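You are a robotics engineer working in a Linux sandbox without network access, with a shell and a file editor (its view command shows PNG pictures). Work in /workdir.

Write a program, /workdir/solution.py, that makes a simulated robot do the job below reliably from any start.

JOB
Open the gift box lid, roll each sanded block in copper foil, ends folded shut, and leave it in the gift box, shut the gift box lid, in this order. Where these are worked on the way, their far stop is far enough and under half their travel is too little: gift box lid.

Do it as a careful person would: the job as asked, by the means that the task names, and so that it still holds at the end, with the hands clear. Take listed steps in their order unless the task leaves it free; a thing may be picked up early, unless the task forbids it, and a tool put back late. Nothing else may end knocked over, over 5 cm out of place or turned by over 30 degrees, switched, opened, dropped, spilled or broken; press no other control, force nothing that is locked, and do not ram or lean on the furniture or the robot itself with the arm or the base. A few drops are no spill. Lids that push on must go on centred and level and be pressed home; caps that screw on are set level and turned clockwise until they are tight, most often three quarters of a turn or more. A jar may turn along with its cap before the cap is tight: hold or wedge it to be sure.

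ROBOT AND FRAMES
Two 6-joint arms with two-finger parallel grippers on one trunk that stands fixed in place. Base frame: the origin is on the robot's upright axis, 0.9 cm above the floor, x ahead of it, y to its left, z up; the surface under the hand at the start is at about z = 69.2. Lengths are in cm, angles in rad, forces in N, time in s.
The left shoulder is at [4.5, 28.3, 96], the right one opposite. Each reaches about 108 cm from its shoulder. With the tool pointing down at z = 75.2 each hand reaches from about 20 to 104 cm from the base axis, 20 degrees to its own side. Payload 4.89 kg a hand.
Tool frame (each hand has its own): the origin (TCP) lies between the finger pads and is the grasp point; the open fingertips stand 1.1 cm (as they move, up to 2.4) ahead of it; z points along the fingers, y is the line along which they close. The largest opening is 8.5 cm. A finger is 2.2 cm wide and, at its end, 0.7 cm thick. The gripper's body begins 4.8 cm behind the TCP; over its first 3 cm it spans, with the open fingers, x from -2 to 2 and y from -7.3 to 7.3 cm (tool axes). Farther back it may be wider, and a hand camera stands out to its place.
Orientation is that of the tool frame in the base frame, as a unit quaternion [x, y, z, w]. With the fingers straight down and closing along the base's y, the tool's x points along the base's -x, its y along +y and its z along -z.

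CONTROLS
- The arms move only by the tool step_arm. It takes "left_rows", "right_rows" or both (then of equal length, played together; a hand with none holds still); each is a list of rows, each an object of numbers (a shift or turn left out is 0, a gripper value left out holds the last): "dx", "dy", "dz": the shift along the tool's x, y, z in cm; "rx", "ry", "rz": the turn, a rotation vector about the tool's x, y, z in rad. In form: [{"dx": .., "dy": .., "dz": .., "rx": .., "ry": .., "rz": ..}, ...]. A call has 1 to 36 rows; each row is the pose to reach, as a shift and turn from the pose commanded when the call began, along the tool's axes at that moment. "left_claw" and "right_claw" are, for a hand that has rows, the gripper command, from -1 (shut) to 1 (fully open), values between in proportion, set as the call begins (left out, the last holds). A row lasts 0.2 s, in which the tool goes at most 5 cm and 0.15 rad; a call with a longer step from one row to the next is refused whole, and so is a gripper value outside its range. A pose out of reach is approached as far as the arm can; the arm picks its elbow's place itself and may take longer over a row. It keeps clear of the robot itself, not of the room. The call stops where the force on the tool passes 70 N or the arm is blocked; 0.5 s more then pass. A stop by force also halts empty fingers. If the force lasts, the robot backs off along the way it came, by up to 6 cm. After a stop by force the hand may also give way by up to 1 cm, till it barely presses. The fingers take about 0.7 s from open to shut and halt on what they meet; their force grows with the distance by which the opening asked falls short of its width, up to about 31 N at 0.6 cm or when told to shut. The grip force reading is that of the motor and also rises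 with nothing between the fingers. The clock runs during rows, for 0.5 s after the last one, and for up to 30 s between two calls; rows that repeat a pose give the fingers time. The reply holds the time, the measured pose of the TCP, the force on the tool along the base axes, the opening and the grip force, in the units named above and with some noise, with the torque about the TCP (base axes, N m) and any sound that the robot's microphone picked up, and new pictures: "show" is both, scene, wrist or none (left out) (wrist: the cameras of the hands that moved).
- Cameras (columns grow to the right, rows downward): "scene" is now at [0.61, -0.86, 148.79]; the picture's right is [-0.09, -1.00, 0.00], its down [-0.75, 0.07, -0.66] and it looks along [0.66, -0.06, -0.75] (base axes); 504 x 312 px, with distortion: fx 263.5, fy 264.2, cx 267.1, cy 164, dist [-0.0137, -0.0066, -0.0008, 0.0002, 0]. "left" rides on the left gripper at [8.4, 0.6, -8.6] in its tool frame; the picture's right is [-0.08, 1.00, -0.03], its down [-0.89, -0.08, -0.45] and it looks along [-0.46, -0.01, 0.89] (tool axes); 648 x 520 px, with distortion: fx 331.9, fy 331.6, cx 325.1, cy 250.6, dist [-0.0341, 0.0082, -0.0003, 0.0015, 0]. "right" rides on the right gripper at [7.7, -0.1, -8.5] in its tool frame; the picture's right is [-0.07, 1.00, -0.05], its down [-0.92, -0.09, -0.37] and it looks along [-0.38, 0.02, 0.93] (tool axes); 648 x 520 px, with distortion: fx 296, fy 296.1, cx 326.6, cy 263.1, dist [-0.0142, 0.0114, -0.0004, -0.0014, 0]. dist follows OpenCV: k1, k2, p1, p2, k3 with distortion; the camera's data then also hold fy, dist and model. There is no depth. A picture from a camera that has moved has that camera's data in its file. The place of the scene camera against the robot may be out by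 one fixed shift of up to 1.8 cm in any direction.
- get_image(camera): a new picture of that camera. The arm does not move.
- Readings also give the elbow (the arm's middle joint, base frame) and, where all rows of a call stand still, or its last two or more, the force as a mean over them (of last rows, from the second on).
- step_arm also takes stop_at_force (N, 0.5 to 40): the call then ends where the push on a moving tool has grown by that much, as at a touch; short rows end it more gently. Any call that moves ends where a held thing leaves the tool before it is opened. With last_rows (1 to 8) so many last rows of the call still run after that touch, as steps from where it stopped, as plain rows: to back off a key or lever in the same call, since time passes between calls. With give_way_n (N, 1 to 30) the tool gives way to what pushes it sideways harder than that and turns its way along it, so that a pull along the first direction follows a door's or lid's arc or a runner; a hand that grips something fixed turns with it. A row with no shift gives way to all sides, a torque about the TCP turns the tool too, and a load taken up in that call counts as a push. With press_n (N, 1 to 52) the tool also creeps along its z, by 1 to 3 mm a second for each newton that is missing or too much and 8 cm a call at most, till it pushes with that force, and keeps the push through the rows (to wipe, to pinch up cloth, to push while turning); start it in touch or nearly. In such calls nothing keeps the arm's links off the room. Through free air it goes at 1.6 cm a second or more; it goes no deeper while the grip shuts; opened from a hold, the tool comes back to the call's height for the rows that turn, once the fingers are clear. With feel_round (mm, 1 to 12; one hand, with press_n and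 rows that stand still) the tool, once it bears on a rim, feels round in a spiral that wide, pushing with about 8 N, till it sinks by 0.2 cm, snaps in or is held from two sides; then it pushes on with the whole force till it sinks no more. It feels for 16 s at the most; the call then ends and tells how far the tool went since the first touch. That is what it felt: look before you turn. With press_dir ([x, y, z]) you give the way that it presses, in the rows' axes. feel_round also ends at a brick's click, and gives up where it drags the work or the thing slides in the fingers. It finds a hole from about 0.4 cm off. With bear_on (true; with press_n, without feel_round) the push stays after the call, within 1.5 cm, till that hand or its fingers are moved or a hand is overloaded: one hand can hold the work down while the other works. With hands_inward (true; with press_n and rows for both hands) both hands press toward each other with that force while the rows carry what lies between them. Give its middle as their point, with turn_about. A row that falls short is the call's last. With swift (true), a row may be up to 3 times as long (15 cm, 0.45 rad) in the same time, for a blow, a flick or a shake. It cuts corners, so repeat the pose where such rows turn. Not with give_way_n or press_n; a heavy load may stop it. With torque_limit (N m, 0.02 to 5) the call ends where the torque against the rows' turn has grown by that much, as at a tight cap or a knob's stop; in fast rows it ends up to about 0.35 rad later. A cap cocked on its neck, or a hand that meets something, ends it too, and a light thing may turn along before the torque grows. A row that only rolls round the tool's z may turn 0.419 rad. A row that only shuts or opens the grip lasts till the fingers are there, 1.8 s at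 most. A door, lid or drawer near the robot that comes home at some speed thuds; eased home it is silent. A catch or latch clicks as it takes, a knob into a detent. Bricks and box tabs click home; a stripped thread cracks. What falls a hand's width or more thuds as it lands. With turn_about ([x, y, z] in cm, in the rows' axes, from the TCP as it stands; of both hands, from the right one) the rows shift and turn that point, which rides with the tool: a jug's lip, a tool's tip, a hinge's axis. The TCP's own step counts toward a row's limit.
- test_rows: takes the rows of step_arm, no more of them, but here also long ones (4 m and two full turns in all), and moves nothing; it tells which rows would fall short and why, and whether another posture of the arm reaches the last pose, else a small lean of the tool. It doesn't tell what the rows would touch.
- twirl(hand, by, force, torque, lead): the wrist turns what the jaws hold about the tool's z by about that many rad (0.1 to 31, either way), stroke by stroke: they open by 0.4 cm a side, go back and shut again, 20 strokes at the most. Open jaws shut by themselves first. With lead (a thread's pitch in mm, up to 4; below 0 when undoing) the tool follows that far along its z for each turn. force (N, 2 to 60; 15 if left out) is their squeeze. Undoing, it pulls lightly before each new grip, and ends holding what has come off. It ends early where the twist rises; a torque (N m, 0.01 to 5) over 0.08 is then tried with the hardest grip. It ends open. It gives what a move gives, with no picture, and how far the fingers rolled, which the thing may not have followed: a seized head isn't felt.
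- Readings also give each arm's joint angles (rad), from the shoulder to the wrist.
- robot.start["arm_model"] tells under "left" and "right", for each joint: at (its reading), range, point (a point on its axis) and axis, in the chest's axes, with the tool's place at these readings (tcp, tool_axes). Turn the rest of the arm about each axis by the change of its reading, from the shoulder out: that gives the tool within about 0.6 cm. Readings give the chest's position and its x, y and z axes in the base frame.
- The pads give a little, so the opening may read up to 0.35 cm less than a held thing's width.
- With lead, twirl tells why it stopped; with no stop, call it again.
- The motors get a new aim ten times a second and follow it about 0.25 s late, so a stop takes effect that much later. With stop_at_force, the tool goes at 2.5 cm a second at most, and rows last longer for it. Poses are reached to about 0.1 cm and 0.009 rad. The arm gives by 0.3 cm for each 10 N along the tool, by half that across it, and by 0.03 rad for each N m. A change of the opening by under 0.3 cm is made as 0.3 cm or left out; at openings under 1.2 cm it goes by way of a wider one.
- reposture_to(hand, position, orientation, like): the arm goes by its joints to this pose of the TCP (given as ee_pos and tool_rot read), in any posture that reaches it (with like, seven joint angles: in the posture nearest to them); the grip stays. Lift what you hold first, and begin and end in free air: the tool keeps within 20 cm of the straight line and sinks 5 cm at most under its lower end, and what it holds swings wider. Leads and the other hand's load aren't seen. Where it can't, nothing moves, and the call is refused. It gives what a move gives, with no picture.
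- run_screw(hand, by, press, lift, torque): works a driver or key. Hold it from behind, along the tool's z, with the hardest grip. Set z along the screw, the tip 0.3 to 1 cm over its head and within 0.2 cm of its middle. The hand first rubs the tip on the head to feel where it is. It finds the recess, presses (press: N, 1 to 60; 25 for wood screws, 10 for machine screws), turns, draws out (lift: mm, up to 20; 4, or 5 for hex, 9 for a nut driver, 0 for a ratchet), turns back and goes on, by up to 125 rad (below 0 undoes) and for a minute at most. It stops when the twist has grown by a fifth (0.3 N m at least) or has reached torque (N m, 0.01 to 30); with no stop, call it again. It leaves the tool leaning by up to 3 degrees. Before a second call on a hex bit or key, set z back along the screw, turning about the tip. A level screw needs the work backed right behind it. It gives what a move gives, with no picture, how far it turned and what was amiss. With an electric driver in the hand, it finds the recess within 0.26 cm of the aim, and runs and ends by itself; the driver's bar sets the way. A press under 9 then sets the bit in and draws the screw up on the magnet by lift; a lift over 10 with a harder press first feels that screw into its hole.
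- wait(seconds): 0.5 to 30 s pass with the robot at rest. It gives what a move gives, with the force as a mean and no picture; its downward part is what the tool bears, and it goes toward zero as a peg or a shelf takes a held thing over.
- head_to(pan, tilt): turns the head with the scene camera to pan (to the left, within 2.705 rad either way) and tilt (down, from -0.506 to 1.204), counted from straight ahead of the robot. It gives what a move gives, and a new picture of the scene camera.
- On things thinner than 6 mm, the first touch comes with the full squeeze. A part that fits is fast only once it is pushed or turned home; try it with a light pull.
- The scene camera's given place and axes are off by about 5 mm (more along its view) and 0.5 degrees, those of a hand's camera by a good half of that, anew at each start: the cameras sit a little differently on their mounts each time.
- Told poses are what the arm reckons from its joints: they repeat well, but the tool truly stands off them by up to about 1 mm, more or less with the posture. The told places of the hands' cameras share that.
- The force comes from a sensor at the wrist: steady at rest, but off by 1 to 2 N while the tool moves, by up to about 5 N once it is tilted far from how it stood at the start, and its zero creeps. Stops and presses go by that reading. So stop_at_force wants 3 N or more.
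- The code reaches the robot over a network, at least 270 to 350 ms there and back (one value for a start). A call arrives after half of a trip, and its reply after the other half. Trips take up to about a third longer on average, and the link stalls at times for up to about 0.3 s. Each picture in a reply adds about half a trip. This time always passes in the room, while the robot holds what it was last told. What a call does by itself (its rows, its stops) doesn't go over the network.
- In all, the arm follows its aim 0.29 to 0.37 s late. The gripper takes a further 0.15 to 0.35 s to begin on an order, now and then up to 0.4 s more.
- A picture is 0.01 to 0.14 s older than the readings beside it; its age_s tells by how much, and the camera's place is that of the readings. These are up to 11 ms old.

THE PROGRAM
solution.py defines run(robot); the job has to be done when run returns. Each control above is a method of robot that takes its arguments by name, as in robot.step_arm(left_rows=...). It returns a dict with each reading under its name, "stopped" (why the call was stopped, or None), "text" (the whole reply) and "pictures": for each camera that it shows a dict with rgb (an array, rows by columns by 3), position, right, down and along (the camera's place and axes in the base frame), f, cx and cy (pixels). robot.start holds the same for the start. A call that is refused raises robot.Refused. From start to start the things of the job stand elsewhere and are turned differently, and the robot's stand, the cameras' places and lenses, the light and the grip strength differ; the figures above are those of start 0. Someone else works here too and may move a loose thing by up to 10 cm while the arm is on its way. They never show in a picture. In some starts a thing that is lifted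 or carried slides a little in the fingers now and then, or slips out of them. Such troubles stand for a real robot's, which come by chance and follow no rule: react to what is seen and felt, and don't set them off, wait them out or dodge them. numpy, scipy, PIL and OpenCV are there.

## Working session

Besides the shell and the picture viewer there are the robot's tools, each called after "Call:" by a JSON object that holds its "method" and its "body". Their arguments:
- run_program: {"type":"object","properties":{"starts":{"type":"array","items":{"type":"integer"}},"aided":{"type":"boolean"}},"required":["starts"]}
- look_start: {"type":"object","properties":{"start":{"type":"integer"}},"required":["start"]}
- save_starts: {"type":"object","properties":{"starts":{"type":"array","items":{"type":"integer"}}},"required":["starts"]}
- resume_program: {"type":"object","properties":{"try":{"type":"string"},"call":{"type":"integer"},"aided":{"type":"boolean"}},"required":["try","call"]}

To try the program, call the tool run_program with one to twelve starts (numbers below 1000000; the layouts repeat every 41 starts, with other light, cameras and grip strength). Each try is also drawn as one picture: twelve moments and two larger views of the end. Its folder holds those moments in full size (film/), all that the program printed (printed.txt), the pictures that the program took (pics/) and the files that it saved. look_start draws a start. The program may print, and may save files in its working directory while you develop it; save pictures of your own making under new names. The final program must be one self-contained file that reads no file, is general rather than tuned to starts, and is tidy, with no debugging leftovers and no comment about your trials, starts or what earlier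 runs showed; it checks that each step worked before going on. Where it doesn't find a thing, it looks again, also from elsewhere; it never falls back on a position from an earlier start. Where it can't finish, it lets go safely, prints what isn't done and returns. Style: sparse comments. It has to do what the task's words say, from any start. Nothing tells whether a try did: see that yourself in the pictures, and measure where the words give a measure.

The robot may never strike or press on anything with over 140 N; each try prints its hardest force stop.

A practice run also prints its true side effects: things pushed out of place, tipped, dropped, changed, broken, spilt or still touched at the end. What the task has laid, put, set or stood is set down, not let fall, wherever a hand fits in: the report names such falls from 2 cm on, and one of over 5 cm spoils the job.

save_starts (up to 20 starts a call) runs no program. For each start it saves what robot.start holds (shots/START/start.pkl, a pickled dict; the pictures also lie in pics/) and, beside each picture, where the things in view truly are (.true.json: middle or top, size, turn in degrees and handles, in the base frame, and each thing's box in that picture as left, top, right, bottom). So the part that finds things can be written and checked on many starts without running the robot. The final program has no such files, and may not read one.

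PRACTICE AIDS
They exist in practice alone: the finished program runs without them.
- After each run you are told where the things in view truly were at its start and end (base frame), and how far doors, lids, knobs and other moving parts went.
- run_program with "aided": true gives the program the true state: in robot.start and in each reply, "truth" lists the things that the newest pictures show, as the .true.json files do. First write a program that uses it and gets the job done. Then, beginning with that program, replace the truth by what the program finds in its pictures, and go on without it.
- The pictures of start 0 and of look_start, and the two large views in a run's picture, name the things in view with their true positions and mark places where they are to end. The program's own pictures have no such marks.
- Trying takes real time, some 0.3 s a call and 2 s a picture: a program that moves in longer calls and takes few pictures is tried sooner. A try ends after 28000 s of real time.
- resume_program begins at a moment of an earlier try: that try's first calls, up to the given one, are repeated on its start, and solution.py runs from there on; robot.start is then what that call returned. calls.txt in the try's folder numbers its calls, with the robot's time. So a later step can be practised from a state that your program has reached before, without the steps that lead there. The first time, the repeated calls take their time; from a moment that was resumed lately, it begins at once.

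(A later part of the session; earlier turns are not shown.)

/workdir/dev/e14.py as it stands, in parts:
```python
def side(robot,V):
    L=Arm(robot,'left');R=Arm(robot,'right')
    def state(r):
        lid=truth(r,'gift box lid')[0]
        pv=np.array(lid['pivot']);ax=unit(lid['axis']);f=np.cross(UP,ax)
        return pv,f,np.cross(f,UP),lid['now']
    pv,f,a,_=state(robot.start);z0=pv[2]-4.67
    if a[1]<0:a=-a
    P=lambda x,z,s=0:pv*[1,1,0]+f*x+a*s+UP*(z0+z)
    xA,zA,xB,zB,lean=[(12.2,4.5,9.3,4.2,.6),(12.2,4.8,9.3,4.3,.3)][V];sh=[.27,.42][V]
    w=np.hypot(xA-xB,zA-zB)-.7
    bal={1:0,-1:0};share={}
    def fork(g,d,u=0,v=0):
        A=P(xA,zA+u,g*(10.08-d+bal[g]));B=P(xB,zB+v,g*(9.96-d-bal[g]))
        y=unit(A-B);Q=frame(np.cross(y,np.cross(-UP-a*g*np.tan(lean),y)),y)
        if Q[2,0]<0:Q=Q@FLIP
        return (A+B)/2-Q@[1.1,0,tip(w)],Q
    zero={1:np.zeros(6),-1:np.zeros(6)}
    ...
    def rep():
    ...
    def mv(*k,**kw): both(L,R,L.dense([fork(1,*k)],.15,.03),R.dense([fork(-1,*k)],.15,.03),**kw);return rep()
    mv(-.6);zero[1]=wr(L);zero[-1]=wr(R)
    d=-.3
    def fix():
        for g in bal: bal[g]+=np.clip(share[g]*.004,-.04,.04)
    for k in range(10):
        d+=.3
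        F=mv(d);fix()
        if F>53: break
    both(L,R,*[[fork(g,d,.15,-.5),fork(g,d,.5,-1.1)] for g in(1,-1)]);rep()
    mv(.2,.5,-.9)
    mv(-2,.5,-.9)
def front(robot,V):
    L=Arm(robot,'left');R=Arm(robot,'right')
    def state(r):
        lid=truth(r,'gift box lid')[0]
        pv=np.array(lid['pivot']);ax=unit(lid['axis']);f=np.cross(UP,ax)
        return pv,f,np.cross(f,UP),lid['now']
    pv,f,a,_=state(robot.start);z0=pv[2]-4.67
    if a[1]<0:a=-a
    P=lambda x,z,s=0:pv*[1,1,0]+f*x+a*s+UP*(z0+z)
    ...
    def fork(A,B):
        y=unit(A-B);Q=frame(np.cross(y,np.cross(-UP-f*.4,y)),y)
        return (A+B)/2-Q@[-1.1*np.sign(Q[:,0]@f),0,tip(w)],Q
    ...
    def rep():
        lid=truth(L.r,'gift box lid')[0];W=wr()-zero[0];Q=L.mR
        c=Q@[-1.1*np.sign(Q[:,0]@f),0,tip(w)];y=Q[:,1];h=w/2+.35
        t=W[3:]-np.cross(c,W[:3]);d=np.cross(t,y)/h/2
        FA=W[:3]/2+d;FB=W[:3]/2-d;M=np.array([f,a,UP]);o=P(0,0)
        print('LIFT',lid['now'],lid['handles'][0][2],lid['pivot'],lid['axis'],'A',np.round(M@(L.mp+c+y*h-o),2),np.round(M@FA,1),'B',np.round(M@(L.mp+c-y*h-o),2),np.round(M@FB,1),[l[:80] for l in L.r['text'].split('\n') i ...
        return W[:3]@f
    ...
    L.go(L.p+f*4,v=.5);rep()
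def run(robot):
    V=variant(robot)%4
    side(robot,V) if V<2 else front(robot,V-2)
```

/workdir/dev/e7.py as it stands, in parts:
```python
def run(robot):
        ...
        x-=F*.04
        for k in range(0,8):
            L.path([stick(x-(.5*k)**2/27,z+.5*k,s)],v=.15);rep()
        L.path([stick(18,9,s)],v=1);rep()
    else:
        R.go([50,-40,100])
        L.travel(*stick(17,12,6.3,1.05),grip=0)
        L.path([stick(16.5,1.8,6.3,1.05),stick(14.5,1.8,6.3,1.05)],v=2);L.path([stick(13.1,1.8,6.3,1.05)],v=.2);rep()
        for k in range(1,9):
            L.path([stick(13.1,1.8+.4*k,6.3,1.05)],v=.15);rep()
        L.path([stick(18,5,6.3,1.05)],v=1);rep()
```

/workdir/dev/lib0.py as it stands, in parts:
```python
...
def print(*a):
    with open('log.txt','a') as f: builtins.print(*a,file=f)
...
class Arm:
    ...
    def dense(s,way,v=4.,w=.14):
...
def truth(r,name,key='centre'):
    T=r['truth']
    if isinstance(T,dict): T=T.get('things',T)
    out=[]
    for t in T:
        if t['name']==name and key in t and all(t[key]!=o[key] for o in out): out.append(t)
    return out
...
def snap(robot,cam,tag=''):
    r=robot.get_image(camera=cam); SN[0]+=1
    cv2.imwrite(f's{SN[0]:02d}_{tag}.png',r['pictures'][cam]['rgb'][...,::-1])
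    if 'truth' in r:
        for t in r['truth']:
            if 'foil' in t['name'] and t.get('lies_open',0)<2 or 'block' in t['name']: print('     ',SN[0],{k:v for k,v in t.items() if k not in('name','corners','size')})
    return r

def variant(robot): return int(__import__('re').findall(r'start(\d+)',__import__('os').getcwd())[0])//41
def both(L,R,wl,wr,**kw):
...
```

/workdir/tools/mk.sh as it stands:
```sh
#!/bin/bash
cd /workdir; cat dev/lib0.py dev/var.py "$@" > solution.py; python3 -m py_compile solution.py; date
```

```bash
cd /workdir && for s in 20 61 102 143; do echo == $s; grep LIFT runs/022_start$s/log.txt | tail -4 | cut -c6-200 | tr -s ' '; done
```

```text
== 20
0.0 75.0 74.6 A [9.92 4.51] [11. 0.] B [9.88 4.2 ] [19. -1.] 2.29 | A [10.03 4.53] [12. -0.] B [9.96 4.23] [19. -1.] 2.24 | []
0.0 75.1 74.6 A [9.9 4.54] [12. -2.] B [9.87 4.23] [26. 2.] 2.29 | A [10.06 4.58] [10. 1.] B [9.98 4.28] [28. -2.] 2.29 | []
0.0 75.1 74.6 A [9.92 4.56] [10. -4.] B [9.88 4.26] [37. 4.] 2.0 | A [10.08 4.58] [14. -1.] B [10.01 4.3 ] [32. 0.] 2.03 | []
0.0 75.1 74.6 A [9.86 4.56] [15. -3.] B [9.84 4.24] [39. 4.] 2.0 | A [10.13 4.56] [16. -5.] B [10.06 4.26] [39. 5.] 2.0 | []
== 61
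-0.0 75.0 74.6 A [10.04 4.85] [16. 1.] B [9.96 4.35] [17. 1.] 2.26 | A [10.16 4.8 ] [12. -7.] B [10.08 4.29] [21. 10.] 2.26 | []
-0.0 75.0 74.6 A [10.07 4.84] [18. 3.] B [9.98 4.33] [22. -1.] 2.29 | A [10.13 4.81] [22. -4.] B [10.07 4.29] [19. 7.] 2.26 | []
-0.0 75.0 74.6 A [10.04 4.85] [19. 3.] B [9.96 4.34] [29. -1.] 2.29 | A [10.18 4.8 ] [21. -1.] B [10.1 4.28] [25. 3.] 2.29 | []
-0.0 75.0 74.6 A [9.97 4.86] [22. 4.] B [9.88 4.36] [34. -2.] 2.29 | A [10.23 4.82] [22. -4.] B [10.14 4.29] [33. 6.] 2.29 | []
== 102
-0.0 75.0 [78.7, 7.2, 74.8] [-0.13, 0.99, 0.0] A [13.75 7.78 4.19] [22.4 1.8 1.5] B [13.64 -1.24 2.38] [28.7 0.6 7.1] []
-0.0 75.0 [78.7, 7.1, 74.8] [-0.12, 0.99, 0.0] A [13.73 7.71 4.17] [27.5 2. 2.1] B [13.64 -1.31 2.37] [34.4 0.6 8.5] []
0.1 75.1 [78.7, 7.0, 74.6] [-0.12, 0.99, 0.0] A [13.7 7.5 4.38] [ 32.7 8.1 -15.3] B [13.52 -1.01 0.88] [25.8 -4.7 16.2] []
-0.0 75.0 [76.8, 7.1, 74.6] [-0.13, 0.99, 0.0] A [15.88 7.63 5.03] [2.4 0.4 0.6] B [15.64 -0.72 1.17] [0.5 0.4 0.6] []
== 143
-0.0 75.0 [78.7, 7.1, 74.8] [-0.11, 0.99, 0.0] A [14.02 5.62 3.22] [26.9 1.6 1.4] B [13.63 -3.53 2.31] [20.4 1.5 4.6] []
-0.0 75.0 [78.7, 7.1, 74.8] [-0.11, 0.99, 0.0] A [14.02 5.6 3.18] [31.2 2.1 1.3] B [13.64 -3.55 2.29] [27.5 1.7 6.5] []
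0.1 75.1 [78.7, 6.9, 74.7] [-0.1, 1.0, 0.01] A [14.01 5.52 3.37] [ 34.9 7.4 -13.4] B [13.52 -3.2 0.48] [19.4 -0.7 13.8] []
0.0 75.8 [76.7, 6.9, 74.6] [-0.12, 0.99, 0.0] A [16.2 5.48 4.15] [ 0.9 0.5 -1.6] B [15.8 -3.16 1.02] [ 0.4 -0.1 0.2] []
```

```bash
cd /workdir && python - <<'E'
s=open('dev/e14.py').read()
s=s.replace("both(L,R,*[[fork(g,d,.15,-.5),fork(g,d,.5,-1.1)] for g in(1,-1)]);rep()","both(L,R,*[H.dense([fork(g,d,.05,-.35),fork(g,d,.5,-1.1)]) for H,g in((L,1),(R,-1))]);rep();snap(robot,'left','a')")
s=s.replace("V=variant(robot)%4","V=variant(robot)%2")
open('dev/e14.py','w').write(s)
E
tools/mk.sh dev/e14.py
```

```text
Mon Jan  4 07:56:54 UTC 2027
```

Call:
{"method": "run_program", "body": {"starts": [20,61], "aided": true}}

```text
start 20: the program ran to its end; ended at 32 s after 15 calls; force stops 0; side effects: none; picture: runs/023_start20/film.png
truly, at the start (base frame, cm): gift box lid middle [71.9, 6.6, 75.3], turned to -0.0 degrees (shut 0.0, open 175.0); gift box top [72.0, 6.6, 70.2], turned -83.0 degrees; copper foil sheet middle [49.5, 20.6, 70.0], its own corners [[40.7, 29.8, 70.2], [41.3, 10.8, 70.2], [58.2, 11.4, 70.2], [57.6, 30.4, 70.2]], 100% lying open; copper foil sheet middle [50.3, -2.4, 70.0], its own corners [[41.5, 6.9, 70.2], [42.1, -12.1, 70.2], [59.1, -11.6, 70.2], [58.4, 7.4, 70.2]], 100% lying open; sanded block middle [55.8, 35.5, 70.8], turned -14.0 degrees; sanded block middle [65.9, -14.5, 70.8], turned 0.0 degrees
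truly, at the end (base frame, cm): gift box lid middle [71.9, 6.6, 75.3], turned to -0.0 degrees (shut 0.0, open 175.0); gift box top [72.0, 6.6, 70.2], turned -82.0 degrees; copper foil sheet middle [49.5, 20.6, 70.0], its own corners [[40.7, 29.8, 70.2], [41.3, 10.8, 70.2], [58.2, 11.4, 70.2], [57.6, 30.4, 70.2]], 100% lying open; copper foil sheet middle [50.3, -2.4, 70.0], its own corners [[41.5, 6.9, 70.2], [42.1, -12.1, 70.2], [59.1, -11.6, 70.2], [58.4, 7.4, 70.2]], 100% lying open; sanded block middle [55.8, 35.5, 70.8], turned -14.0 degrees; sanded block middle [65.9, -14.5, 70.8], turned 0.0 degrees; gift box middle [71.8, 6.6, 72.3], turned -82.0 degrees
truly, parts that move: gift box lid turns from 0 (shut) to 175 (open) degrees: -0 at the start, -0 to 0.9 on the way, -0 at the end

start 61: the program ran to its end; ended at 34 s after 15 calls; force stops 0; side effects: none; picture: runs/023_start61/film.png
truly, at the start (base frame, cm): gift box lid middle [71.9, 6.6, 75.3], turned to -0.0 degrees (shut 0.0, open 175.0); gift box top [72.0, 6.6, 70.2], turned -83.0 degrees; copper foil sheet middle [49.5, 20.6, 70.0], its own corners [[40.7, 29.8, 70.2], [41.3, 10.8, 70.2], [58.2, 11.4, 70.2], [57.6, 30.4, 70.2]], 100% lying open; copper foil sheet middle [50.3, -2.4, 70.0], its own corners [[41.5, 6.9, 70.2], [42.1, -12.1, 70.2], [59.1, -11.6, 70.2], [58.4, 7.4, 70.2]], 100% lying open; sanded block middle [55.8, 35.5, 70.8], turned -14.0 degrees; sanded block middle [65.9, -14.5, 70.8], turned 0.0 degrees; gift box middle [71.8, 6.6, 72.3], turned -83.0 degrees
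truly, at the end (base frame, cm): gift box lid middle [72.0, 6.5, 75.3], turned to -0.0 degrees (shut 0.0, open 175.0); gift box top [72.1, 6.5, 70.2], turned -83.0 degrees; copper foil sheet middle [49.5, 20.6, 70.0], its own corners [[40.7, 29.8, 70.2], [41.3, 10.8, 70.2], [58.2, 11.4, 70.2], [57.6, 30.4, 70.2]], 100% lying open; copper foil sheet middle [50.3, -2.4, 70.0], its own corners [[41.5, 6.9, 70.2], [42.1, -12.1, 70.2], [59.1, -11.6, 70.2], [58.4, 7.4, 70.2]], 100% lying open; sanded block middle [55.8, 35.5, 70.8], turned -14.0 degrees; sanded block middle [65.9, -14.5, 70.8], turned 0.0 degrees; gift box middle [71.9, 6.5, 72.3], turned -83.0 degrees
truly, parts that move: gift box lid turns from 0 (shut) to 175 (open) degrees: -0 at the start, -0 to -0 on the way, -0 at the end
```

```bash
cd /workdir && for s in 20 61; do echo == $s; grep LIFT runs/023_start$s/log.txt | tail -4 | cut -c6-200 | tr -s ' '; done
```

```text
== 20
0.0 75.1 74.6 A [9.86 4.56] [15. -3.] B [9.84 4.24] [39. 4.] 2.0 | A [10.13 4.56] [16. -5.] B [10.06 4.26] [39. 5.] 2.0 | []
0.9 75.6 74.6 A [9.84 5.02] [39. -3.] B [9.77 3.44] [14. 6.] 2.03 | A [10.1 5.05] [ 28. -18.] B [9.97 3.48] [23. 21.] 2.03 | []
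0.0 75.3 74.6 A [9.97 4.85] [7. 3.] B [9.91 3.36] [-1. -3.] 1.79 | A [10.1 4.87] [ 0. -10.] B [9.98 3.39] [ 4. 11.] 1.85 | []
-0.0 75.0 74.6 A [10.25 4.92] [3. 2.] B [10.18 3.45] [-3. -3.] 2.24 | A [10.31 4.87] [ -4. -10.] B [10.18 3.39] [ 2. 11.] 2.24 | ['stopped in row 4 (left hand): the held thing left the tool; 
== 61
-0.0 75.0 74.6 A [9.97 4.86] [23. 2.] B [9.89 4.35] [34. 1.] 2.29 | A [10.22 4.8 ] [25. -6.] B [10.14 4.28] [31. 9.] 2.29 | []
0.0 75.0 74.6 A [9.98 5.19] [ 39. -15.] B [9.87 3.48] [17. 19.] 1.96 | A [10.18 5.22] [39. -5.] B [10.05 3.5 ] [17. 7.] 1.92 | []
0.0 75.0 74.6 A [10.07 5.11] [ -4. -10.] B [9.95 3.49] [ 5. 11.] 2.26 | A [10.21 5.14] [-1. 0.] B [10.08 3.53] [ 1. -2.] 2.29 | ['stopped in row 13 (left hand): the held thing left the tool; 
-0.0 75.0 74.6 A [12.05 5.19] [ -5. -11.] B [11.96 3.56] [ 5. 11.] 2.29 | A [12.03 5.15] [-5. -5.] B [11.92 3.54] [5. 5.] 2.29 | []
```

```bash
cd /workdir && python - <<'E'
s=open('dev/e14.py').read()
s=s[:s.index('def front')].replace('def side(robot,V):','def run(robot):\n    V=variant(robot)')
s=s.replace("[(12.2,4.5,9.3,4.2,.6),(12.2,4.8,9.3,4.3,.3)][V];sh=[.27,.42][V]","[(12.4,4.5,9.3,4.3,.6),(12.4,4.5,9.3,4.3,.75),(12.4,4.5,8.4,4.3,.7)][V];sh=.27")
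i=s.index("    both(L,R,*[H.dense")
s=s[:i]+'''    for k in range(1,9):
        for g in bal: bal[g]+=.015
        mv(d,.11*k,-.17*k);fix()
    snap(robot,'left','a')
    mv(.3,.88,-1.36)
    mv(-2,.88,-1.36)
    snap(robot,'left','b')
'''
open('dev/e15.py','w').write(s)
E
tools/mk.sh dev/e15.py
```

```text
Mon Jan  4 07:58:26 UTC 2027
```

Call:
{"method": "run_program", "body": {"starts": [20,61,102], "aided": true}}

```text
start 20: the program ran to its end; ended at 50 s after 23 calls; force stops 0; side effects: roll box is still touched; picture: runs/024_start20/film.png
truly, at the start (base frame, cm): gift box lid middle [71.9, 6.6, 75.3], turned to -0.0 degrees (shut 0.0, open 175.0); gift box top [72.0, 6.6, 70.2], turned -83.0 degrees; copper foil sheet middle [49.5, 20.6, 70.0], its own corners [[40.7, 29.8, 70.2], [41.3, 10.8, 70.2], [58.2, 11.4, 70.2], [57.6, 30.4, 70.2]], 100% lying open; copper foil sheet middle [50.3, -2.4, 70.0], its own corners [[41.5, 6.9, 70.2], [42.1, -12.1, 70.2], [59.1, -11.6, 70.2], [58.4, 7.4, 70.2]], 100% lying open; sanded block middle [55.8, 35.5, 70.8], turned -14.0 degrees; sanded block middle [65.9, -14.5, 70.8], turned 0.0 degrees
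truly, at the end (base frame, cm): gift box lid middle [71.7, 6.8, 75.6], turned to 2.9 degrees (shut 0.0, open 175.0); gift box top [71.8, 6.8, 70.2], turned -81.0 degrees; copper foil sheet middle [49.5, 20.6, 70.0], its own corners [[40.7, 29.8, 70.2], [41.3, 10.8, 70.2], [58.2, 11.4, 70.2], [57.6, 30.4, 70.2]], 100% lying open; copper foil sheet middle [50.3, -2.4, 70.0], its own corners [[41.5, 6.9, 70.2], [42.1, -12.1, 70.2], [59.1, -11.6, 70.2], [58.4, 7.4, 70.2]], 100% lying open; sanded block middle [55.8, 35.5, 70.8], turned -14.0 degrees; sanded block middle [65.9, -14.5, 70.8], turned 0.0 degrees; gift box middle [71.6, 6.7, 72.3], turned -81.0 degrees
truly, parts that move: gift box lid turns from 0 (shut) to 175 (open) degrees: -0 at the start, -0 to 20.4 on the way, 2.9 at the end

start 61: the program ran to its end; ended at 53 s after 24 calls; force stops 0; side effects: roll box is still touched; picture: runs/024_start61/film.png
truly, at the start (base frame, cm): gift box lid middle [71.9, 6.6, 75.3], turned to -0.0 degrees (shut 0.0, open 175.0); gift box top [72.0, 6.6, 70.2], turned -83.0 degrees; copper foil sheet middle [49.5, 20.6, 70.0], its own corners [[40.7, 29.8, 70.2], [41.3, 10.8, 70.2], [58.2, 11.4, 70.2], [57.6, 30.4, 70.2]], 100% lying open; copper foil sheet middle [50.3, -2.4, 70.0], its own corners [[41.5, 6.9, 70.2], [42.1, -12.1, 70.2], [59.1, -11.6, 70.2], [58.4, 7.4, 70.2]], 100% lying open; sanded block middle [55.8, 35.5, 70.8], turned -14.0 degrees; sanded block middle [65.9, -14.5, 70.8], turned 0.0 degrees; gift box middle [71.8, 6.6, 72.3], turned -83.0 degrees
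truly, at the end (base frame, cm): gift box lid middle [72.5, 6.6, 75.3], turned to -0.0 degrees (shut 0.0, open 175.0); gift box top [72.6, 6.6, 70.2], turned -84.0 degrees; copper foil sheet middle [49.5, 20.6, 70.0], its own corners [[40.7, 29.8, 70.2], [41.3, 10.8, 70.2], [58.2, 11.4, 70.2], [57.6, 30.4, 70.2]], 100% lying open; copper foil sheet middle [50.3, -2.4, 70.0], its own corners [[41.5, 6.9, 70.2], [42.1, -12.1, 70.2], [59.1, -11.6, 70.2], [58.4, 7.4, 70.2]], 100% lying open; sanded block middle [55.8, 35.5, 70.8], turned -14.0 degrees; sanded block middle [65.9, -14.5, 70.8], turned 0.0 degrees; gift box middle [72.4, 6.6, 72.3], turned -84.0 degrees
truly, parts that move: gift box lid turns from 0 (shut) to 175 (open) degrees: -0 at the start, -0 to -0 on the way, -0 at the end

start 102: the program ran to its end; ended at 52 s after 24 calls; force stops 0; side effects: none; picture: runs/024_start102/film.png
truly, at the start (base frame, cm): gift box lid middle [71.9, 6.6, 75.3], turned to -0.0 degrees (shut 0.0, open 175.0); gift box top [72.0, 6.6, 70.2], turned -83.0 degrees; copper foil sheet middle [49.5, 20.6, 70.0], its own corners [[40.7, 29.8, 70.2], [41.3, 10.8, 70.2], [58.2, 11.4, 70.2], [57.6, 30.4, 70.2]], 100% lying open; copper foil sheet middle [50.3, -2.4, 70.0], its own corners [[41.5, 6.9, 70.2], [42.1, -12.1, 70.2], [59.1, -11.6, 70.2], [58.4, 7.4, 70.2]], 100% lying open; sanded block middle [55.8, 35.5, 70.8], turned -14.0 degrees; sanded block middle [65.9, -14.5, 70.8], turned 0.0 degrees
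truly, at the end (base frame, cm): gift box lid middle [72.5, 6.5, 75.3], turned to -0.0 degrees (shut 0.0, open 175.0); gift box top [72.6, 6.5, 70.2], turned -83.0 degrees; copper foil sheet middle [49.5, 20.6, 70.0], its own corners [[40.7, 29.8, 70.2], [41.3, 10.8, 70.2], [58.2, 11.4, 70.2], [57.6, 30.4, 70.2]], 100% lying open; copper foil sheet middle [50.3, -2.4, 70.0], its own corners [[41.5, 6.9, 70.2], [42.1, -12.1, 70.2], [59.1, -11.6, 70.2], [58.4, 7.4, 70.2]], 100% lying open; sanded block middle [55.8, 35.5, 70.8], turned -14.0 degrees; sanded block middle [65.9, -14.5, 70.8], turned 0.0 degrees; gift box middle [72.4, 6.5, 72.3], turned -83.0 degrees
truly, parts that move: gift box lid turns from 0 (shut) to 175 (open) degrees: -0 at the start, -0 to -0 on the way, -0 at the end
```

```bash
cd /workdir && for s in 20 61 102; do echo == $s; grep LIFT runs/024_start$s/log.txt | tail -11 | cut -c6-200 | tr -s ' '; done
```

```text
== 20
0.0 75.1 74.7 A [9.85 4.54] [14. -8.] B [9.83 4.34] [41. 10.] 2.16 | A [10.13 4.58] [11. 1.] B [10.04 4.39] [44. -1.] 2.16 | []
0.3 75.4 74.6 A [9.91 4.87] [ 18. -15.] B [9.86 4.43] [37. 19.] 2.24 | A [10.08 4.86] [ 17. -12.] B [9.99 4.44] [38. 15.] 2.21 | []
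20.4 79.8 74.6 A [9.88 4.78] [11. 1.] B [9.8 4.04] [43. 0.] 2.16 | A [10.09 4.77] [13. -4.] B [9.93 4.03] [41. 4.] 2.24 | []
2.9 75.9 74.8 A [9.78 4.85] [9. 2.] B [9.7 3.87] [42. -0.] 2.21 | A [10.02 4.92] [39. -5.] B [9.77 3.91] [12. 7.] 2.68 | []
3.1 75.9 74.8 A [9.83 4.91] [14. 1.] B [9.75 3.71] [38. -3.] 2.29 | A [10.01 5.04] [ 34. -10.] B [9.65 3.81] [17. 11.] 2.39 | []
4.9 76.2 76.5 A [9.66 5.18] [22. 6.] B [9.52 3.74] [25. -4.] 3.04 | A [9.96 5. ] [ 38. -12.] B [9.5 3.58] [ 7. 13.] 2.83 | []
4.8 76.1 76.7 A [9.66 5.22] [26. 9.] B [9.43 3.59] [20. -7.] 2.99 | A [9.97 5.09] [ 36. -15.] B [9.44 3.49] [10. 15.] 2.47 | []
3.8 75.9 76.1 A [9.79 5.3 ] [4. 3.] B [9.47 3.52] [ 1. -3.] 2.55 | A [10.14 5.07] [ -2. -14.] B [9.53 3.32] [ 5. 15.] 2.31 | ['stopped in row 3 (right hand): the held thing left the tool; the co
4.0 76.3 74.9 A [9.75 5.08] [33. 4.] B [9.4 3.16] [16. -6.] 2.68 | A [9.98 5.19] [ 37. -18.] B [9.42 3.31] [10. 20.] 2.47 | []
3.2 76.0 74.8 A [10. 5.12] [8. 4.] B [9.58 3.22] [-2. -5.] 2.29 | A [10.02 5.16] [ -1. -14.] B [9.44 3.28] [ 6. 15.] 2.31 | []
2.9 75.7 74.6 A [10.22 5.14] [6. 4.] B [9.8 3.24] [-3. -4.] 2.24 | A [10.26 5.19] [ -2. -13.] B [9.67 3.31] [ 2. 15.] 2.24 | ['stopped in row 4 (left hand): the held thing left the tool; the c
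== 61
0.0 75.4 74.8 A [9.9 4.63] [20. -0.] B [9.64 4.44] [37. 0.] 2.15 | A [10.12 4.65] [49. 4.] B [9.55 4.41] [ 9. -4.] 2.77 | []
-0.0 75.6 74.7 A [9.82 4.81] [31. 2.] B [9.45 4.34] [26. -2.] 3.55 | A [10.09 4.66] [46. 0.] B [9.42 4.17] [11. 1.] 2.59 | []
-0.0 75.5 74.7 A [9.99 4.86] [-4. -4.] B [9.58 4.34] [9. 5.] 2.33 | A [10.32 4.85] [3. 4.] B [9.62 4.3 ] [ 3. -2.] 2.18 | ['stopped in row 2 (right hand): the held thing left the tool; the comma
0.0 75.6 74.8 A [9.66 4.92] [21. -6.] B [9.23 3.94] [36. 7.] 3.26 | A [9.99 4.79] [44. 3.] B [9.22 3.8 ] [12. -2.] 2.81 | []
0.0 75.7 74.6 A [9.7 5.1] [ 18. -10.] B [9.2 3.92] [37. 12.] 3.26 | A [10. 4.94] [42. 1.] B [9.15 3.75] [13. -0.] 2.81 | []
0.0 75.6 74.6 A [9.7 5.16] [18. -8.] B [9.16 3.75] [38. 9.] 3.26 | A [10.03 4.92] [37. 1.] B [9.11 3.53] [18. 0.] 2.81 | []
0.0 75.7 74.6 A [9.75 5.2 ] [16. -9.] B [9.21 3.63] [39. 12.] 3.26 | A [10. 5.04] [38. 2.] B [9.06 3.48] [18. -1.] 2.74 | []
0.0 75.6 74.7 A [9.73 5.2 ] [14. -9.] B [9.17 3.45] [41. 12.] 3.29 | A [10.04 5.04] [35. 1.] B [9.05 3.34] [21. 0.] 2.55 | []
0.0 75.6 74.7 A [9.7 5.3] [14. -8.] B [9.13 3.42] [42. 12.] 3.37 | A [10.08 5.08] [34. 2.] B [9.04 3.26] [20. -1.] 2.52 | []
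0.0 75.1 74.7 A [10.06 5.08] [-9. -6.] B [9.49 3.19] [17. 7.] 2.41 | A [10.3 5.03] [-2. 7.] B [9.28 3.23] [ 9. -6.] 2.15 | []
-0.0 75.0 74.6 A [10.47 5.07] [-11. -4.] B [9.91 3.18] [13. 6.] 2.29 | A [10.68 5.08] [-8. 7.] B [9.66 3.27] [ 9. -5.] 2.52 | ['stopped in row 5 (left hand): the held thing left the tool; th
== 102
0.0 75.2 74.7 A [9.89 4.6 ] [15. 1.] B [9.82 4.39] [44. -1.] 3.2 | A [10.07 4.62] [17. -1.] B [9.99 4.41] [42. 1.] 3.15 | []
0.0 75.4 74.6 A [9.82 4.69] [32. 1.] B [9.63 4.21] [26. -1.] 3.75 | A [10.06 4.78] [27. -2.] B [9.85 4.31] [31. 3.] 3.75 | []
0.0 75.6 74.6 A [9.84 4.88] [36. -0.] B [9.54 4.13] [23. 2.] 3.73 | A [10.06 4.92] [30. -7.] B [9.76 4.21] [27. 8.] 3.85 | []
0.0 75.7 74.6 A [9.85 4.96] [37. -4.] B [9.42 3.98] [19. 7.] 3.88 | A [10.04 5.07] [30. -5.] B [9.62 4.08] [25. 6.] 3.88 | []
0.0 75.8 74.6 A [9.88 5.02] [43. -2.] B [9.3 3.77] [11. 4.] 3.75 | A [10.07 5.11] [37. -3.] B [9.52 3.86] [17. 4.] 3.8 | []
0.0 75.8 74.6 A [9.9 5.12] [44. -7.] B [9.21 3.67] [10. 7.] 3.75 | A [10.03 5.18] [40. 0.] B [9.33 3.71] [12. 2.] 3.85 | []
0.0 75.9 74.6 A [9.9 5.25] [42. -3.] B [9.12 3.58] [11. 5.] 3.52 | A [10.08 5.29] [41. -5.] B [9.31 3.61] [11. 5.] 3.75 | []
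0.0 75.8 74.6 A [9.96 5.35] [41. -2.] B [9.13 3.48] [11. 4.] 2.75 | A [10.14 5.24] [42. -4.] B [9.29 3.38] [11. 4.] 3.75 | []
0.0 75.8 74.6 A [10.11 5.27] [ 2. -1.] B [9.2 3.22] [4. 0.] 3.27 | A [10.25 5.4 ] [2. 2.] B [9.31 3.35] [ 3. -2.] 3.27 | ['stopped in row 2 (left hand): the held thing left the tool; the comma
-0.0 75.1 74.9 A [10.19 5.27] [2. 1.] B [9.29 3.22] [ 3. -2.] 3.05 | A [10.5 5.35] [0. 3.] B [9.57 3.3 ] [ 4. -3.] 3.08 | ['stopped in row 1 (right hand): the held thing left the tool; the com
-0.0 75.0 74.6 A [12.36 5.22] [ 0. -0.] B [11.54 3.17] [-0. 0.] 3.33 | A [12.29 5.2 ] [-1. 3.] B [11.48 3.15] [ 0. -2.] 3.27 | []
```

```bash
cd /workdir && python - <<'E'
s=open('dev/e15.py').read()
s=s.replace("[(12.4,4.5,9.3,4.3,.6),(12.4,4.5,9.3,4.3,.75),(12.4,4.5,8.4,4.3,.7)][V];sh=.27","[(12.4,4.5,10.4,4.4,.55),(12.4,4.45,11.7,4.45,.55),(12.4,4.5,9.4,4.35,.45),(12.4,4.5,10.4,4.4,.45)][V%4];sh=.22")
s=s.replace("share[g]*.004","share[g]*.0004*(xA-xB)**2").replace("bal[g]+=.015","bal[g]+=.002*(xA-xB)").replace("10.08-d","10.-d").replace("9.96-d","9.99-d")
s=s.replace("mv(d,.11*k,-.17*k);fix()","mv(d,.08*k,.08*k-.055*k*(xA-xB));fix()\n        if truth(L.r,'gift box lid')[0]['now']>2: break")
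i=s.index("    snap(robot,'left','a')")
s=s[:i]+'''    print('LIFT',L.r['text'][-300:])
    for _ in range(2): mv(-2,.08*k,.08*k-.055*k*(xA-xB))
    snap(robot,'left','b')
'''
open('dev/e15.py','w').write(s)
E
tools/mk.sh dev/e15.py
```

```text
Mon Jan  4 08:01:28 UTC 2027
```

Call:
{"method": "run_program", "body": {"starts": [20,61,102,143], "aided": true}}

```text
start 20: the program ran to its end; ended at 49 s after 22 calls; force stops 0; side effects: none; picture: runs/025_start20/film.png
truly, at the start (base frame, cm): gift box lid middle [71.9, 6.6, 75.3], turned to -0.0 degrees (shut 0.0, open 175.0); gift box top [72.0, 6.6, 70.2], turned -83.0 degrees; copper foil sheet middle [49.5, 20.6, 70.0], its own corners [[40.7, 29.8, 70.2], [41.3, 10.8, 70.2], [58.2, 11.4, 70.2], [57.6, 30.4, 70.2]], 100% lying open; copper foil sheet middle [50.3, -2.4, 70.0], its own corners [[41.5, 6.9, 70.2], [42.1, -12.1, 70.2], [59.1, -11.6, 70.2], [58.4, 7.4, 70.2]], 100% lying open; sanded block middle [55.8, 35.5, 70.8], turned -14.0 degrees; sanded block middle [65.9, -14.5, 70.8], turned 0.0 degrees
truly, at the end (base frame, cm): gift box lid middle [72.3, 6.6, 75.3], turned to -0.0 degrees (shut 0.0, open 175.0); gift box top [72.4, 6.6, 70.2], turned -82.0 degrees; copper foil sheet middle [49.5, 20.6, 70.0], its own corners [[40.7, 29.8, 70.2], [41.3, 10.8, 70.2], [58.2, 11.4, 70.2], [57.6, 30.4, 70.2]], 100% lying open; copper foil sheet middle [50.3, -2.4, 70.0], its own corners [[41.5, 6.9, 70.2], [42.1, -12.1, 70.2], [59.1, -11.6, 70.2], [58.4, 7.4, 70.2]], 100% lying open; sanded block middle [55.8, 35.5, 70.8], turned -14.0 degrees; sanded block middle [65.9, -14.5, 70.8], turned 0.0 degrees; gift box middle [72.2, 6.6, 72.3], turned -82.0 degrees
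truly, parts that move: gift box lid turns from 0 (shut) to 175 (open) degrees: -0 at the start, -0 to 0.1 on the way, -0 at the end

start 61: the program ran to its end; ended at 43 s after 22 calls; force stops 0; side effects: none; picture: runs/025_start61/film.png
truly, at the start (base frame, cm): gift box lid middle [71.9, 6.6, 75.3], turned to -0.0 degrees (shut 0.0, open 175.0); gift box top [72.0, 6.6, 70.2], turned -83.0 degrees; copper foil sheet middle [49.5, 20.6, 70.0], its own corners [[40.7, 29.8, 70.2], [41.3, 10.8, 70.2], [58.2, 11.4, 70.2], [57.6, 30.4, 70.2]], 100% lying open; copper foil sheet middle [50.3, -2.4, 70.0], its own corners [[41.5, 6.9, 70.2], [42.1, -12.1, 70.2], [59.1, -11.6, 70.2], [58.4, 7.4, 70.2]], 100% lying open; sanded block middle [55.8, 35.5, 70.8], turned -14.0 degrees; sanded block middle [65.9, -14.5, 70.8], turned 0.0 degrees; gift box middle [71.8, 6.6, 72.3], turned -83.0 degrees
truly, at the end (base frame, cm): gift box lid middle [71.8, 6.5, 75.3], turned to -0.0 degrees (shut 0.0, open 175.0); gift box top [71.9, 6.6, 70.2], turned -83.0 degrees; copper foil sheet middle [49.5, 20.6, 70.0], its own corners [[40.7, 29.8, 70.2], [41.3, 10.8, 70.2], [58.2, 11.4, 70.2], [57.6, 30.4, 70.2]], 100% lying open; copper foil sheet middle [50.3, -2.4, 70.0], its own corners [[41.5, 6.9, 70.2], [42.1, -12.1, 70.2], [59.1, -11.6, 70.2], [58.4, 7.4, 70.2]], 100% lying open; sanded block middle [55.8, 35.5, 70.8], turned -14.0 degrees; sanded block middle [65.9, -14.5, 70.8], turned 0.0 degrees; gift box middle [71.7, 6.5, 72.3], turned -83.0 degrees
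truly, parts that move: gift box lid turns from 0 (shut) to 175 (open) degrees: -0 at the start, -0 to 0.1 on the way, -0 at the end

start 102: the program ran to its end; ended at 51 s after 22 calls; force stops 0; side effects: none; picture: runs/025_start102/film.png
truly, at the start (base frame, cm): gift box lid middle [71.9, 6.6, 75.3], turned to -0.0 degrees (shut 0.0, open 175.0); gift box top [72.0, 6.6, 70.2], turned -83.0 degrees; copper foil sheet middle [49.5, 20.6, 70.0], its own corners [[40.7, 29.8, 70.2], [41.3, 10.8, 70.2], [58.2, 11.4, 70.2], [57.6, 30.4, 70.2]], 100% lying open; copper foil sheet middle [50.3, -2.4, 70.0], its own corners [[41.5, 6.9, 70.2], [42.1, -12.1, 70.2], [59.1, -11.6, 70.2], [58.4, 7.4, 70.2]], 100% lying open; sanded block middle [55.8, 35.5, 70.8], turned -14.0 degrees; sanded block middle [65.9, -14.5, 70.8], turned 0.0 degrees
truly, at the end (base frame, cm): gift box lid middle [71.9, 6.7, 75.3], turned to -0.0 degrees (shut 0.0, open 175.0); gift box top [72.0, 6.7, 70.2], turned -81.0 degrees; copper foil sheet middle [49.5, 20.6, 70.0], its own corners [[40.7, 29.8, 70.2], [41.3, 10.8, 70.2], [58.2, 11.4, 70.2], [57.6, 30.4, 70.2]], 100% lying open; copper foil sheet middle [50.3, -2.4, 70.0], its own corners [[41.5, 6.9, 70.2], [42.1, -12.1, 70.2], [59.1, -11.6, 70.2], [58.4, 7.4, 70.2]], 100% lying open; sanded block middle [55.8, 35.5, 70.8], turned -14.0 degrees; sanded block middle [65.9, -14.5, 70.8], turned 0.0 degrees; gift box middle [71.8, 6.7, 72.3], turned -81.0 degrees
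truly, parts that move: gift box lid turns from 0 (shut) to 175 (open) degrees: -0 at the start, -0 to 0.1 on the way, -0 at the end

start 143: the program ran to its end; ended at 47 s after 22 calls; force stops 0; side effects: none; picture: runs/025_start143/film.png
truly, at the start (base frame, cm): gift box lid middle [71.9, 6.6, 75.3], turned to -0.0 degrees (shut 0.0, open 175.0); gift box top [72.0, 6.6, 70.2], turned -83.0 degrees; copper foil sheet middle [49.5, 20.6, 70.0], its own corners [[40.7, 29.8, 70.2], [41.3, 10.8, 70.2], [58.2, 11.4, 70.2], [57.6, 30.4, 70.2]], 100% lying open; copper foil sheet middle [50.3, -2.4, 70.0], its own corners [[41.5, 6.9, 70.2], [42.1, -12.1, 70.2], [59.1, -11.6, 70.2], [58.4, 7.4, 70.2]], 100% lying open; sanded block middle [55.8, 35.5, 70.8], turned -14.0 degrees; sanded block middle [65.9, -14.5, 70.8], turned 0.0 degrees; gift box middle [71.8, 6.6, 72.3], turned -83.0 degrees
truly, at the end (base frame, cm): gift box lid middle [72.1, 6.6, 75.3], turned to -0.0 degrees (shut 0.0, open 175.0); gift box top [72.2, 6.6, 70.2], turned -83.0 degrees; copper foil sheet middle [49.5, 20.6, 70.0], its own corners [[40.7, 29.8, 70.2], [41.3, 10.8, 70.2], [58.2, 11.4, 70.2], [57.6, 30.4, 70.2]], 100% lying open; copper foil sheet middle [50.3, -2.4, 70.0], its own corners [[41.5, 6.9, 70.2], [42.1, -12.1, 70.2], [59.1, -11.6, 70.2], [58.4, 7.4, 70.2]], 100% lying open; sanded block middle [55.8, 35.5, 70.8], turned -14.0 degrees; sanded block middle [65.9, -14.5, 70.8], turned 0.0 degrees; gift box middle [72.0, 6.6, 72.3], turned -83.0 degrees
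truly, parts that move: gift box lid turns from 0 (shut) to 175 (open) degrees: -0 at the start, -0 to 0.1 on the way, -0 at the end
```

```bash
cd /workdir && for s in 20 61 102 143; do echo == $s; grep LIFT runs/025_start$s/log.txt | tail -n +9 | cut -c6-200 | tr -s ' '; done
```

```text
== 20
0.0 75.1 74.6 A [9.87 4.52] [18. -2.] B [9.83 4.41] [39. 3.] 1.35 | A [10.11 4.55] [ 10. -12.] B [10.05 4.45] [48. 12.] 1.33 | []
0.1 75.2 74.7 A [9.86 4.53] [28. -6.] B [9.78 4.32] [28. 5.] 1.72 | A [10.02 4.65] [33. -4.] B [9.92 4.44] [23. 4.] 2.47 | []
0.1 75.3 74.6 A [9.91 4.78] [ 21. -11.] B [9.78 4.47] [36. 12.] 1.12 | A [10.08 4.67] [27. -9.] B [9.92 4.34] [29. 9.] 1.17 | []
0.1 75.4 74.6 A [9.92 4.9 ] [21. -8.] B [9.76 4.5 ] [35. 10.] 1.12 | A [10.09 4.78] [ 26. -18.] B [9.86 4.37] [29. 18.] 1.2 | []
0.1 75.6 74.6 A [9.92 5.04] [26. -8.] B [9.73 4.53] [32. 10.] 1.2 | A [10.1 4.89] [ 27. -22.] B [9.84 4.37] [30. 22.] 1.25 | []
0.0 75.6 74.6 A [9.89 5.06] [26. -4.] B [9.65 4.45] [29. 4.] 1.2 | A [10.16 4.96] [ 28. -23.] B [9.83 4.35] [27. 24.] 1.25 | []
0.0 75.6 74.7 A [9.85 4.91] [32. 3.] B [9.55 4.2 ] [23. -4.] 1.25 | A [10.14 5.04] [ 40. -20.] B [9.75 4.32] [15. 21.] 1.56 | []
-0.0 75.7 74.6 A [9.87 4.98] [46. -3.] B [9.49 4.18] [8. 1.] 1.56 | A [10.2 5.12] [ 30. -21.] B [9.75 4.32] [24. 22.] 0.65 | []
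0.0 75.7 74.6 A [9.94 5.12] [37. 4.] B [9.49 4.24] [19. -5.] 0.73 | A [10.18 5.2 ] [ 33. -30.] B [9.68 4.34] [21. 30.] 1.27 | []
2]
-0.0 75.0 74.6 A [10.39 5.08] [5. 4.] B [9.94 4.23] [-3. -5.] 1.33 | A [10.52 5.14] [ -1. -20.] B [10.01 4.29] [ 2. 22.] 1.4 | ['stopped in row 16 (left hand): the held thing left the tool; th
-0.0 75.0 74.6 A [12.18 5.08] [8. 7.] B [11.7 4.23] [ -8. -10.] 1.33 | A [12.26 5.11] [ -1. -21.] B [11.71 4.25] [ 0. 22.] 1.4 | []
== 61
0.1 75.1 74.6 A [9.89 4.47] [16. 1.] B [9.87 4.47] [41. -2.] 0.0 | A [10.05 4.46] [ 20. -21.] B [10.07 4.46] [37. 21.] 0.0 | []
0.1 75.2 74.6 A [9.93 4.59] [ 19. -12.] B [9.91 4.55] [39. 13.] 0.0 | A [10.03 4.63] [ 21. -33.] B [10.03 4.59] [36. 34.] 0.0 | []
0.1 75.3 74.6 A [9.91 4.67] [ 15. -35.] B [9.88 4.59] [43. 36.] 0.0 | A [10.04 4.73] [ 11. -40.] B [10.04 4.65] [47. 40.] 0.0 | []
0.1 75.4 74.6 A [9.9 4.72] [ 17. -36.] B [9.87 4.6 ] [41. 37.] 0.0 | A [10.04 4.75] [ 8. -42.] B [10.04 4.64] [49. 43.] 0.0 | []
0.1 75.5 74.6 A [9.86 4.83] [ 10. -45.] B [9.82 4.68] [47. 45.] 0.0 | A [10.08 4.85] [ -1. -44.] B [10.08 4.71] [57. 46.] 0.0 | []
0.1 75.6 74.6 A [9.88 4.93] [ 3. -58.] B [9.83 4.75] [55. 60.] 0.0 | A [10.07 4.96] [ 6. -44.] B [10.08 4.78] [51. 45.] 0.0 | []
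0.1 75.7 74.6 A [9.92 5.03] [ 2. -56.] B [9.88 4.82] [55. 58.] 0.0 | A [10.03 5.07] [ 9. -32.] B [10.04 4.86] [48. 34.] 0.0 | []
0.1 75.7 74.6 A [9.91 5.07] [ 4. -57.] B [9.88 4.82] [53. 58.] 0.0 | A [10.05 5.11] [ -7. -52.] B [10.05 4.86] [63. 54.] 0.0 | []
0.1 75.8 74.6 A [9.87 5.12] [ -1. -59.] B [9.84 4.84] [59. 59.] 0.0 | A [10.08 5.15] [ -3. -46.] B [10.09 4.87] [59. 47.] 0.0 | []
593]
-0.0 75.0 74.6 A [11.98 5.08] [-28. -37.] B [11.95 4.8 ] [28. 38.] 0.0 | A [11.9 5.08] [-24. -9.] B [11.91 4.8 ] [23. 8.] 0.0 | []
-0.0 75.0 74.6 A [11.98 5.08] [-25. -34.] B [11.95 4.8 ] [25. 35.] 0.0 | A [11.89 5.07] [-22. -7.] B [11.9 4.79] [21. 6.] 0.0 | []
== 102
0.0 75.1 74.6 A [9.92 4.51] [14. 0.] B [9.87 4.36] [42. -1.] 2.35 | A [10.12 4.54] [19. -2.] B [10.05 4.39] [36. 1.] 2.35 | []
0.1 75.2 74.6 A [9.89 4.55] [20. -6.] B [9.81 4.23] [37. 6.] 2.8 | A [10.13 4.6 ] [15. -1.] B [9.99 4.29] [41. 1.] 2.52 | []
0.0 75.3 74.7 A [10. 4.64] [ 0. -1.] B [9.87 4.16] [4. 1.] 2.08 | A [10.23 4.9 ] [ 1. -0.] B [10.05 4.46] [3. 0.] 1.93 | ['stopped in row 2 (left hand): the held thing left the tool; the com
0.0 75.1 75.0 A [9.91 4.7 ] [35. -2.] B [9.7 4.06] [24. 2.] 2.15 | A [10.18 4.76] [30. 5.] B [9.96 4.12] [28. -5.] 1.75 | []
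0.1 75.4 74.9 A [9.92 4.82] [36. -8.] B [9.65 4.04] [22. 9.] 2.2 | A [10.17 4.85] [36. 5.] B [9.85 4.04] [21. -6.] 2.6 | []
0.0 75.4 75.1 A [9.91 4.86] [31. -2.] B [9.54 3.93] [26. 1.] 2.35 | A [10.18 4.82] [41. 3.] B [9.75 3.88] [14. -3.] 2.95 | []
0.0 75.6 74.8 A [9.94 4.97] [27. -6.] B [9.51 3.91] [29. 5.] 2.15 | A [10.19 4.92] [43. 5.] B [9.65 3.83] [14. -5.] 2.48 | []
-0.0 75.7 75.0 A [9.94 5.02] [34. -5.] B [9.4 3.82] [20. 5.] 2.52 | A [10.17 4.96] [38. 5.] B [9.57 3.76] [16. -5.] 1.68 | []
0.0 76.0 74.6 A [9.92 5.06] [30. -2.] B [9.32 3.76] [23. 2.] 2.52 | A [10.13 5.06] [36. 1.] B [9.46 3.74] [17. -0.] 2.45 | []
ght_elbow: [42.71, -33.72, 115.68]
-0.0 75.2 75.1 A [10.24 4.96] [ 1. -4.] B [9.64 3.66] [5. 3.] 2.08 | A [10.24 5.06] [1. 4.] B [9.57 3.77] [ 4. -4.] 2.4 | ['stopped in row 12 (right hand): the held thing left the tool; the com
-0.0 75.0 74.6 A [12.22 5.05] [ 1. -1.] B [11.59 3.75] [ 0. -0.] 2.35 | A [12.24 4.95] [0. 6.] B [11.55 3.65] [-0. -6.] 2.25 | []
== 143
0.0 75.0 74.6 A [9.93 4.53] [23. -2.] B [9.9 4.43] [34. 4.] 1.36 | A [10.13 4.52] [19. -6.] B [10.07 4.41] [38. 6.] 1.33 | []
0.1 75.2 74.6 A [9.91 4.57] [17. -7.] B [9.85 4.36] [40. 7.] 1.33 | A [10.11 4.66] [ 25. -10.] B [10.02 4.45] [32. 9.] 1.21 | []
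0.1 75.3 74.6 A [9.92 4.66] [23. -1.] B [9.83 4.34] [33. 2.] 0.97 | A [10.15 4.77] [ 18. -14.] B [10.02 4.46] [39. 15.] 1.01 | []
0.1 75.3 74.6 A [9.9 4.69] [27. -5.] B [9.77 4.26] [29. 6.] 1.29 | A [10.14 4.84] [ 21. -18.] B [9.99 4.43] [34. 20.] 0.97 | []
0.1 75.5 74.6 A [9.95 4.77] [ 23. -14.] B [9.76 4.25] [33. 15.] 1.13 | A [10.14 4.99] [ 12. -23.] B [9.96 4.48] [44. 26.] 0.94 | []
0.1 75.6 74.6 A [9.97 4.87] [ 25. -14.] B [9.73 4.25] [32. 14.] 1.17 | A [10.16 5.09] [ 17. -19.] B [9.96 4.49] [37. 22.] 0.97 | []
0.1 75.6 74.6 A [9.96 4.95] [ 24. -18.] B [9.68 4.24] [32. 18.] 1.17 | A [10.16 5.12] [ 21. -16.] B [9.94 4.42] [35. 19.] 1.01 | []
0.1 75.6 74.6 A [10. 4.98] [31. -9.] B [9.68 4.17] [25. 9.] 1.21 | A [10.14 5.12] [ 18. -15.] B [9.9 4.34] [38. 17.] 1.01 | []
0.0 75.7 74.6 A [9.99 5.03] [ 29. -16.] B [9.62 4.15] [27. 17.] 1.21 | A [10.12 5.17] [21. -9.] B [9.85 4.3 ] [33. 10.] 1.01 | []
487]
-0.0 75.1 74.7 A [10.41 5.09] [ 1. -2.] B [10.02 4.22] [1. 3.] 1.29 | A [10.28 5.09] [-5. -5.] B [9.98 4.22] [7. 4.] 1.29 | ['stopped in row 15 (right hand): the held thing left the tool; the 
-0.0 75.0 74.6 A [12.1 5.08] [ 1. -2.] B [11.69 4.21] [-2. 2.] 1.29 | A [12.05 5.11] [-5. -5.] B [11.74 4.24] [3. 5.] 1.29 | []
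```

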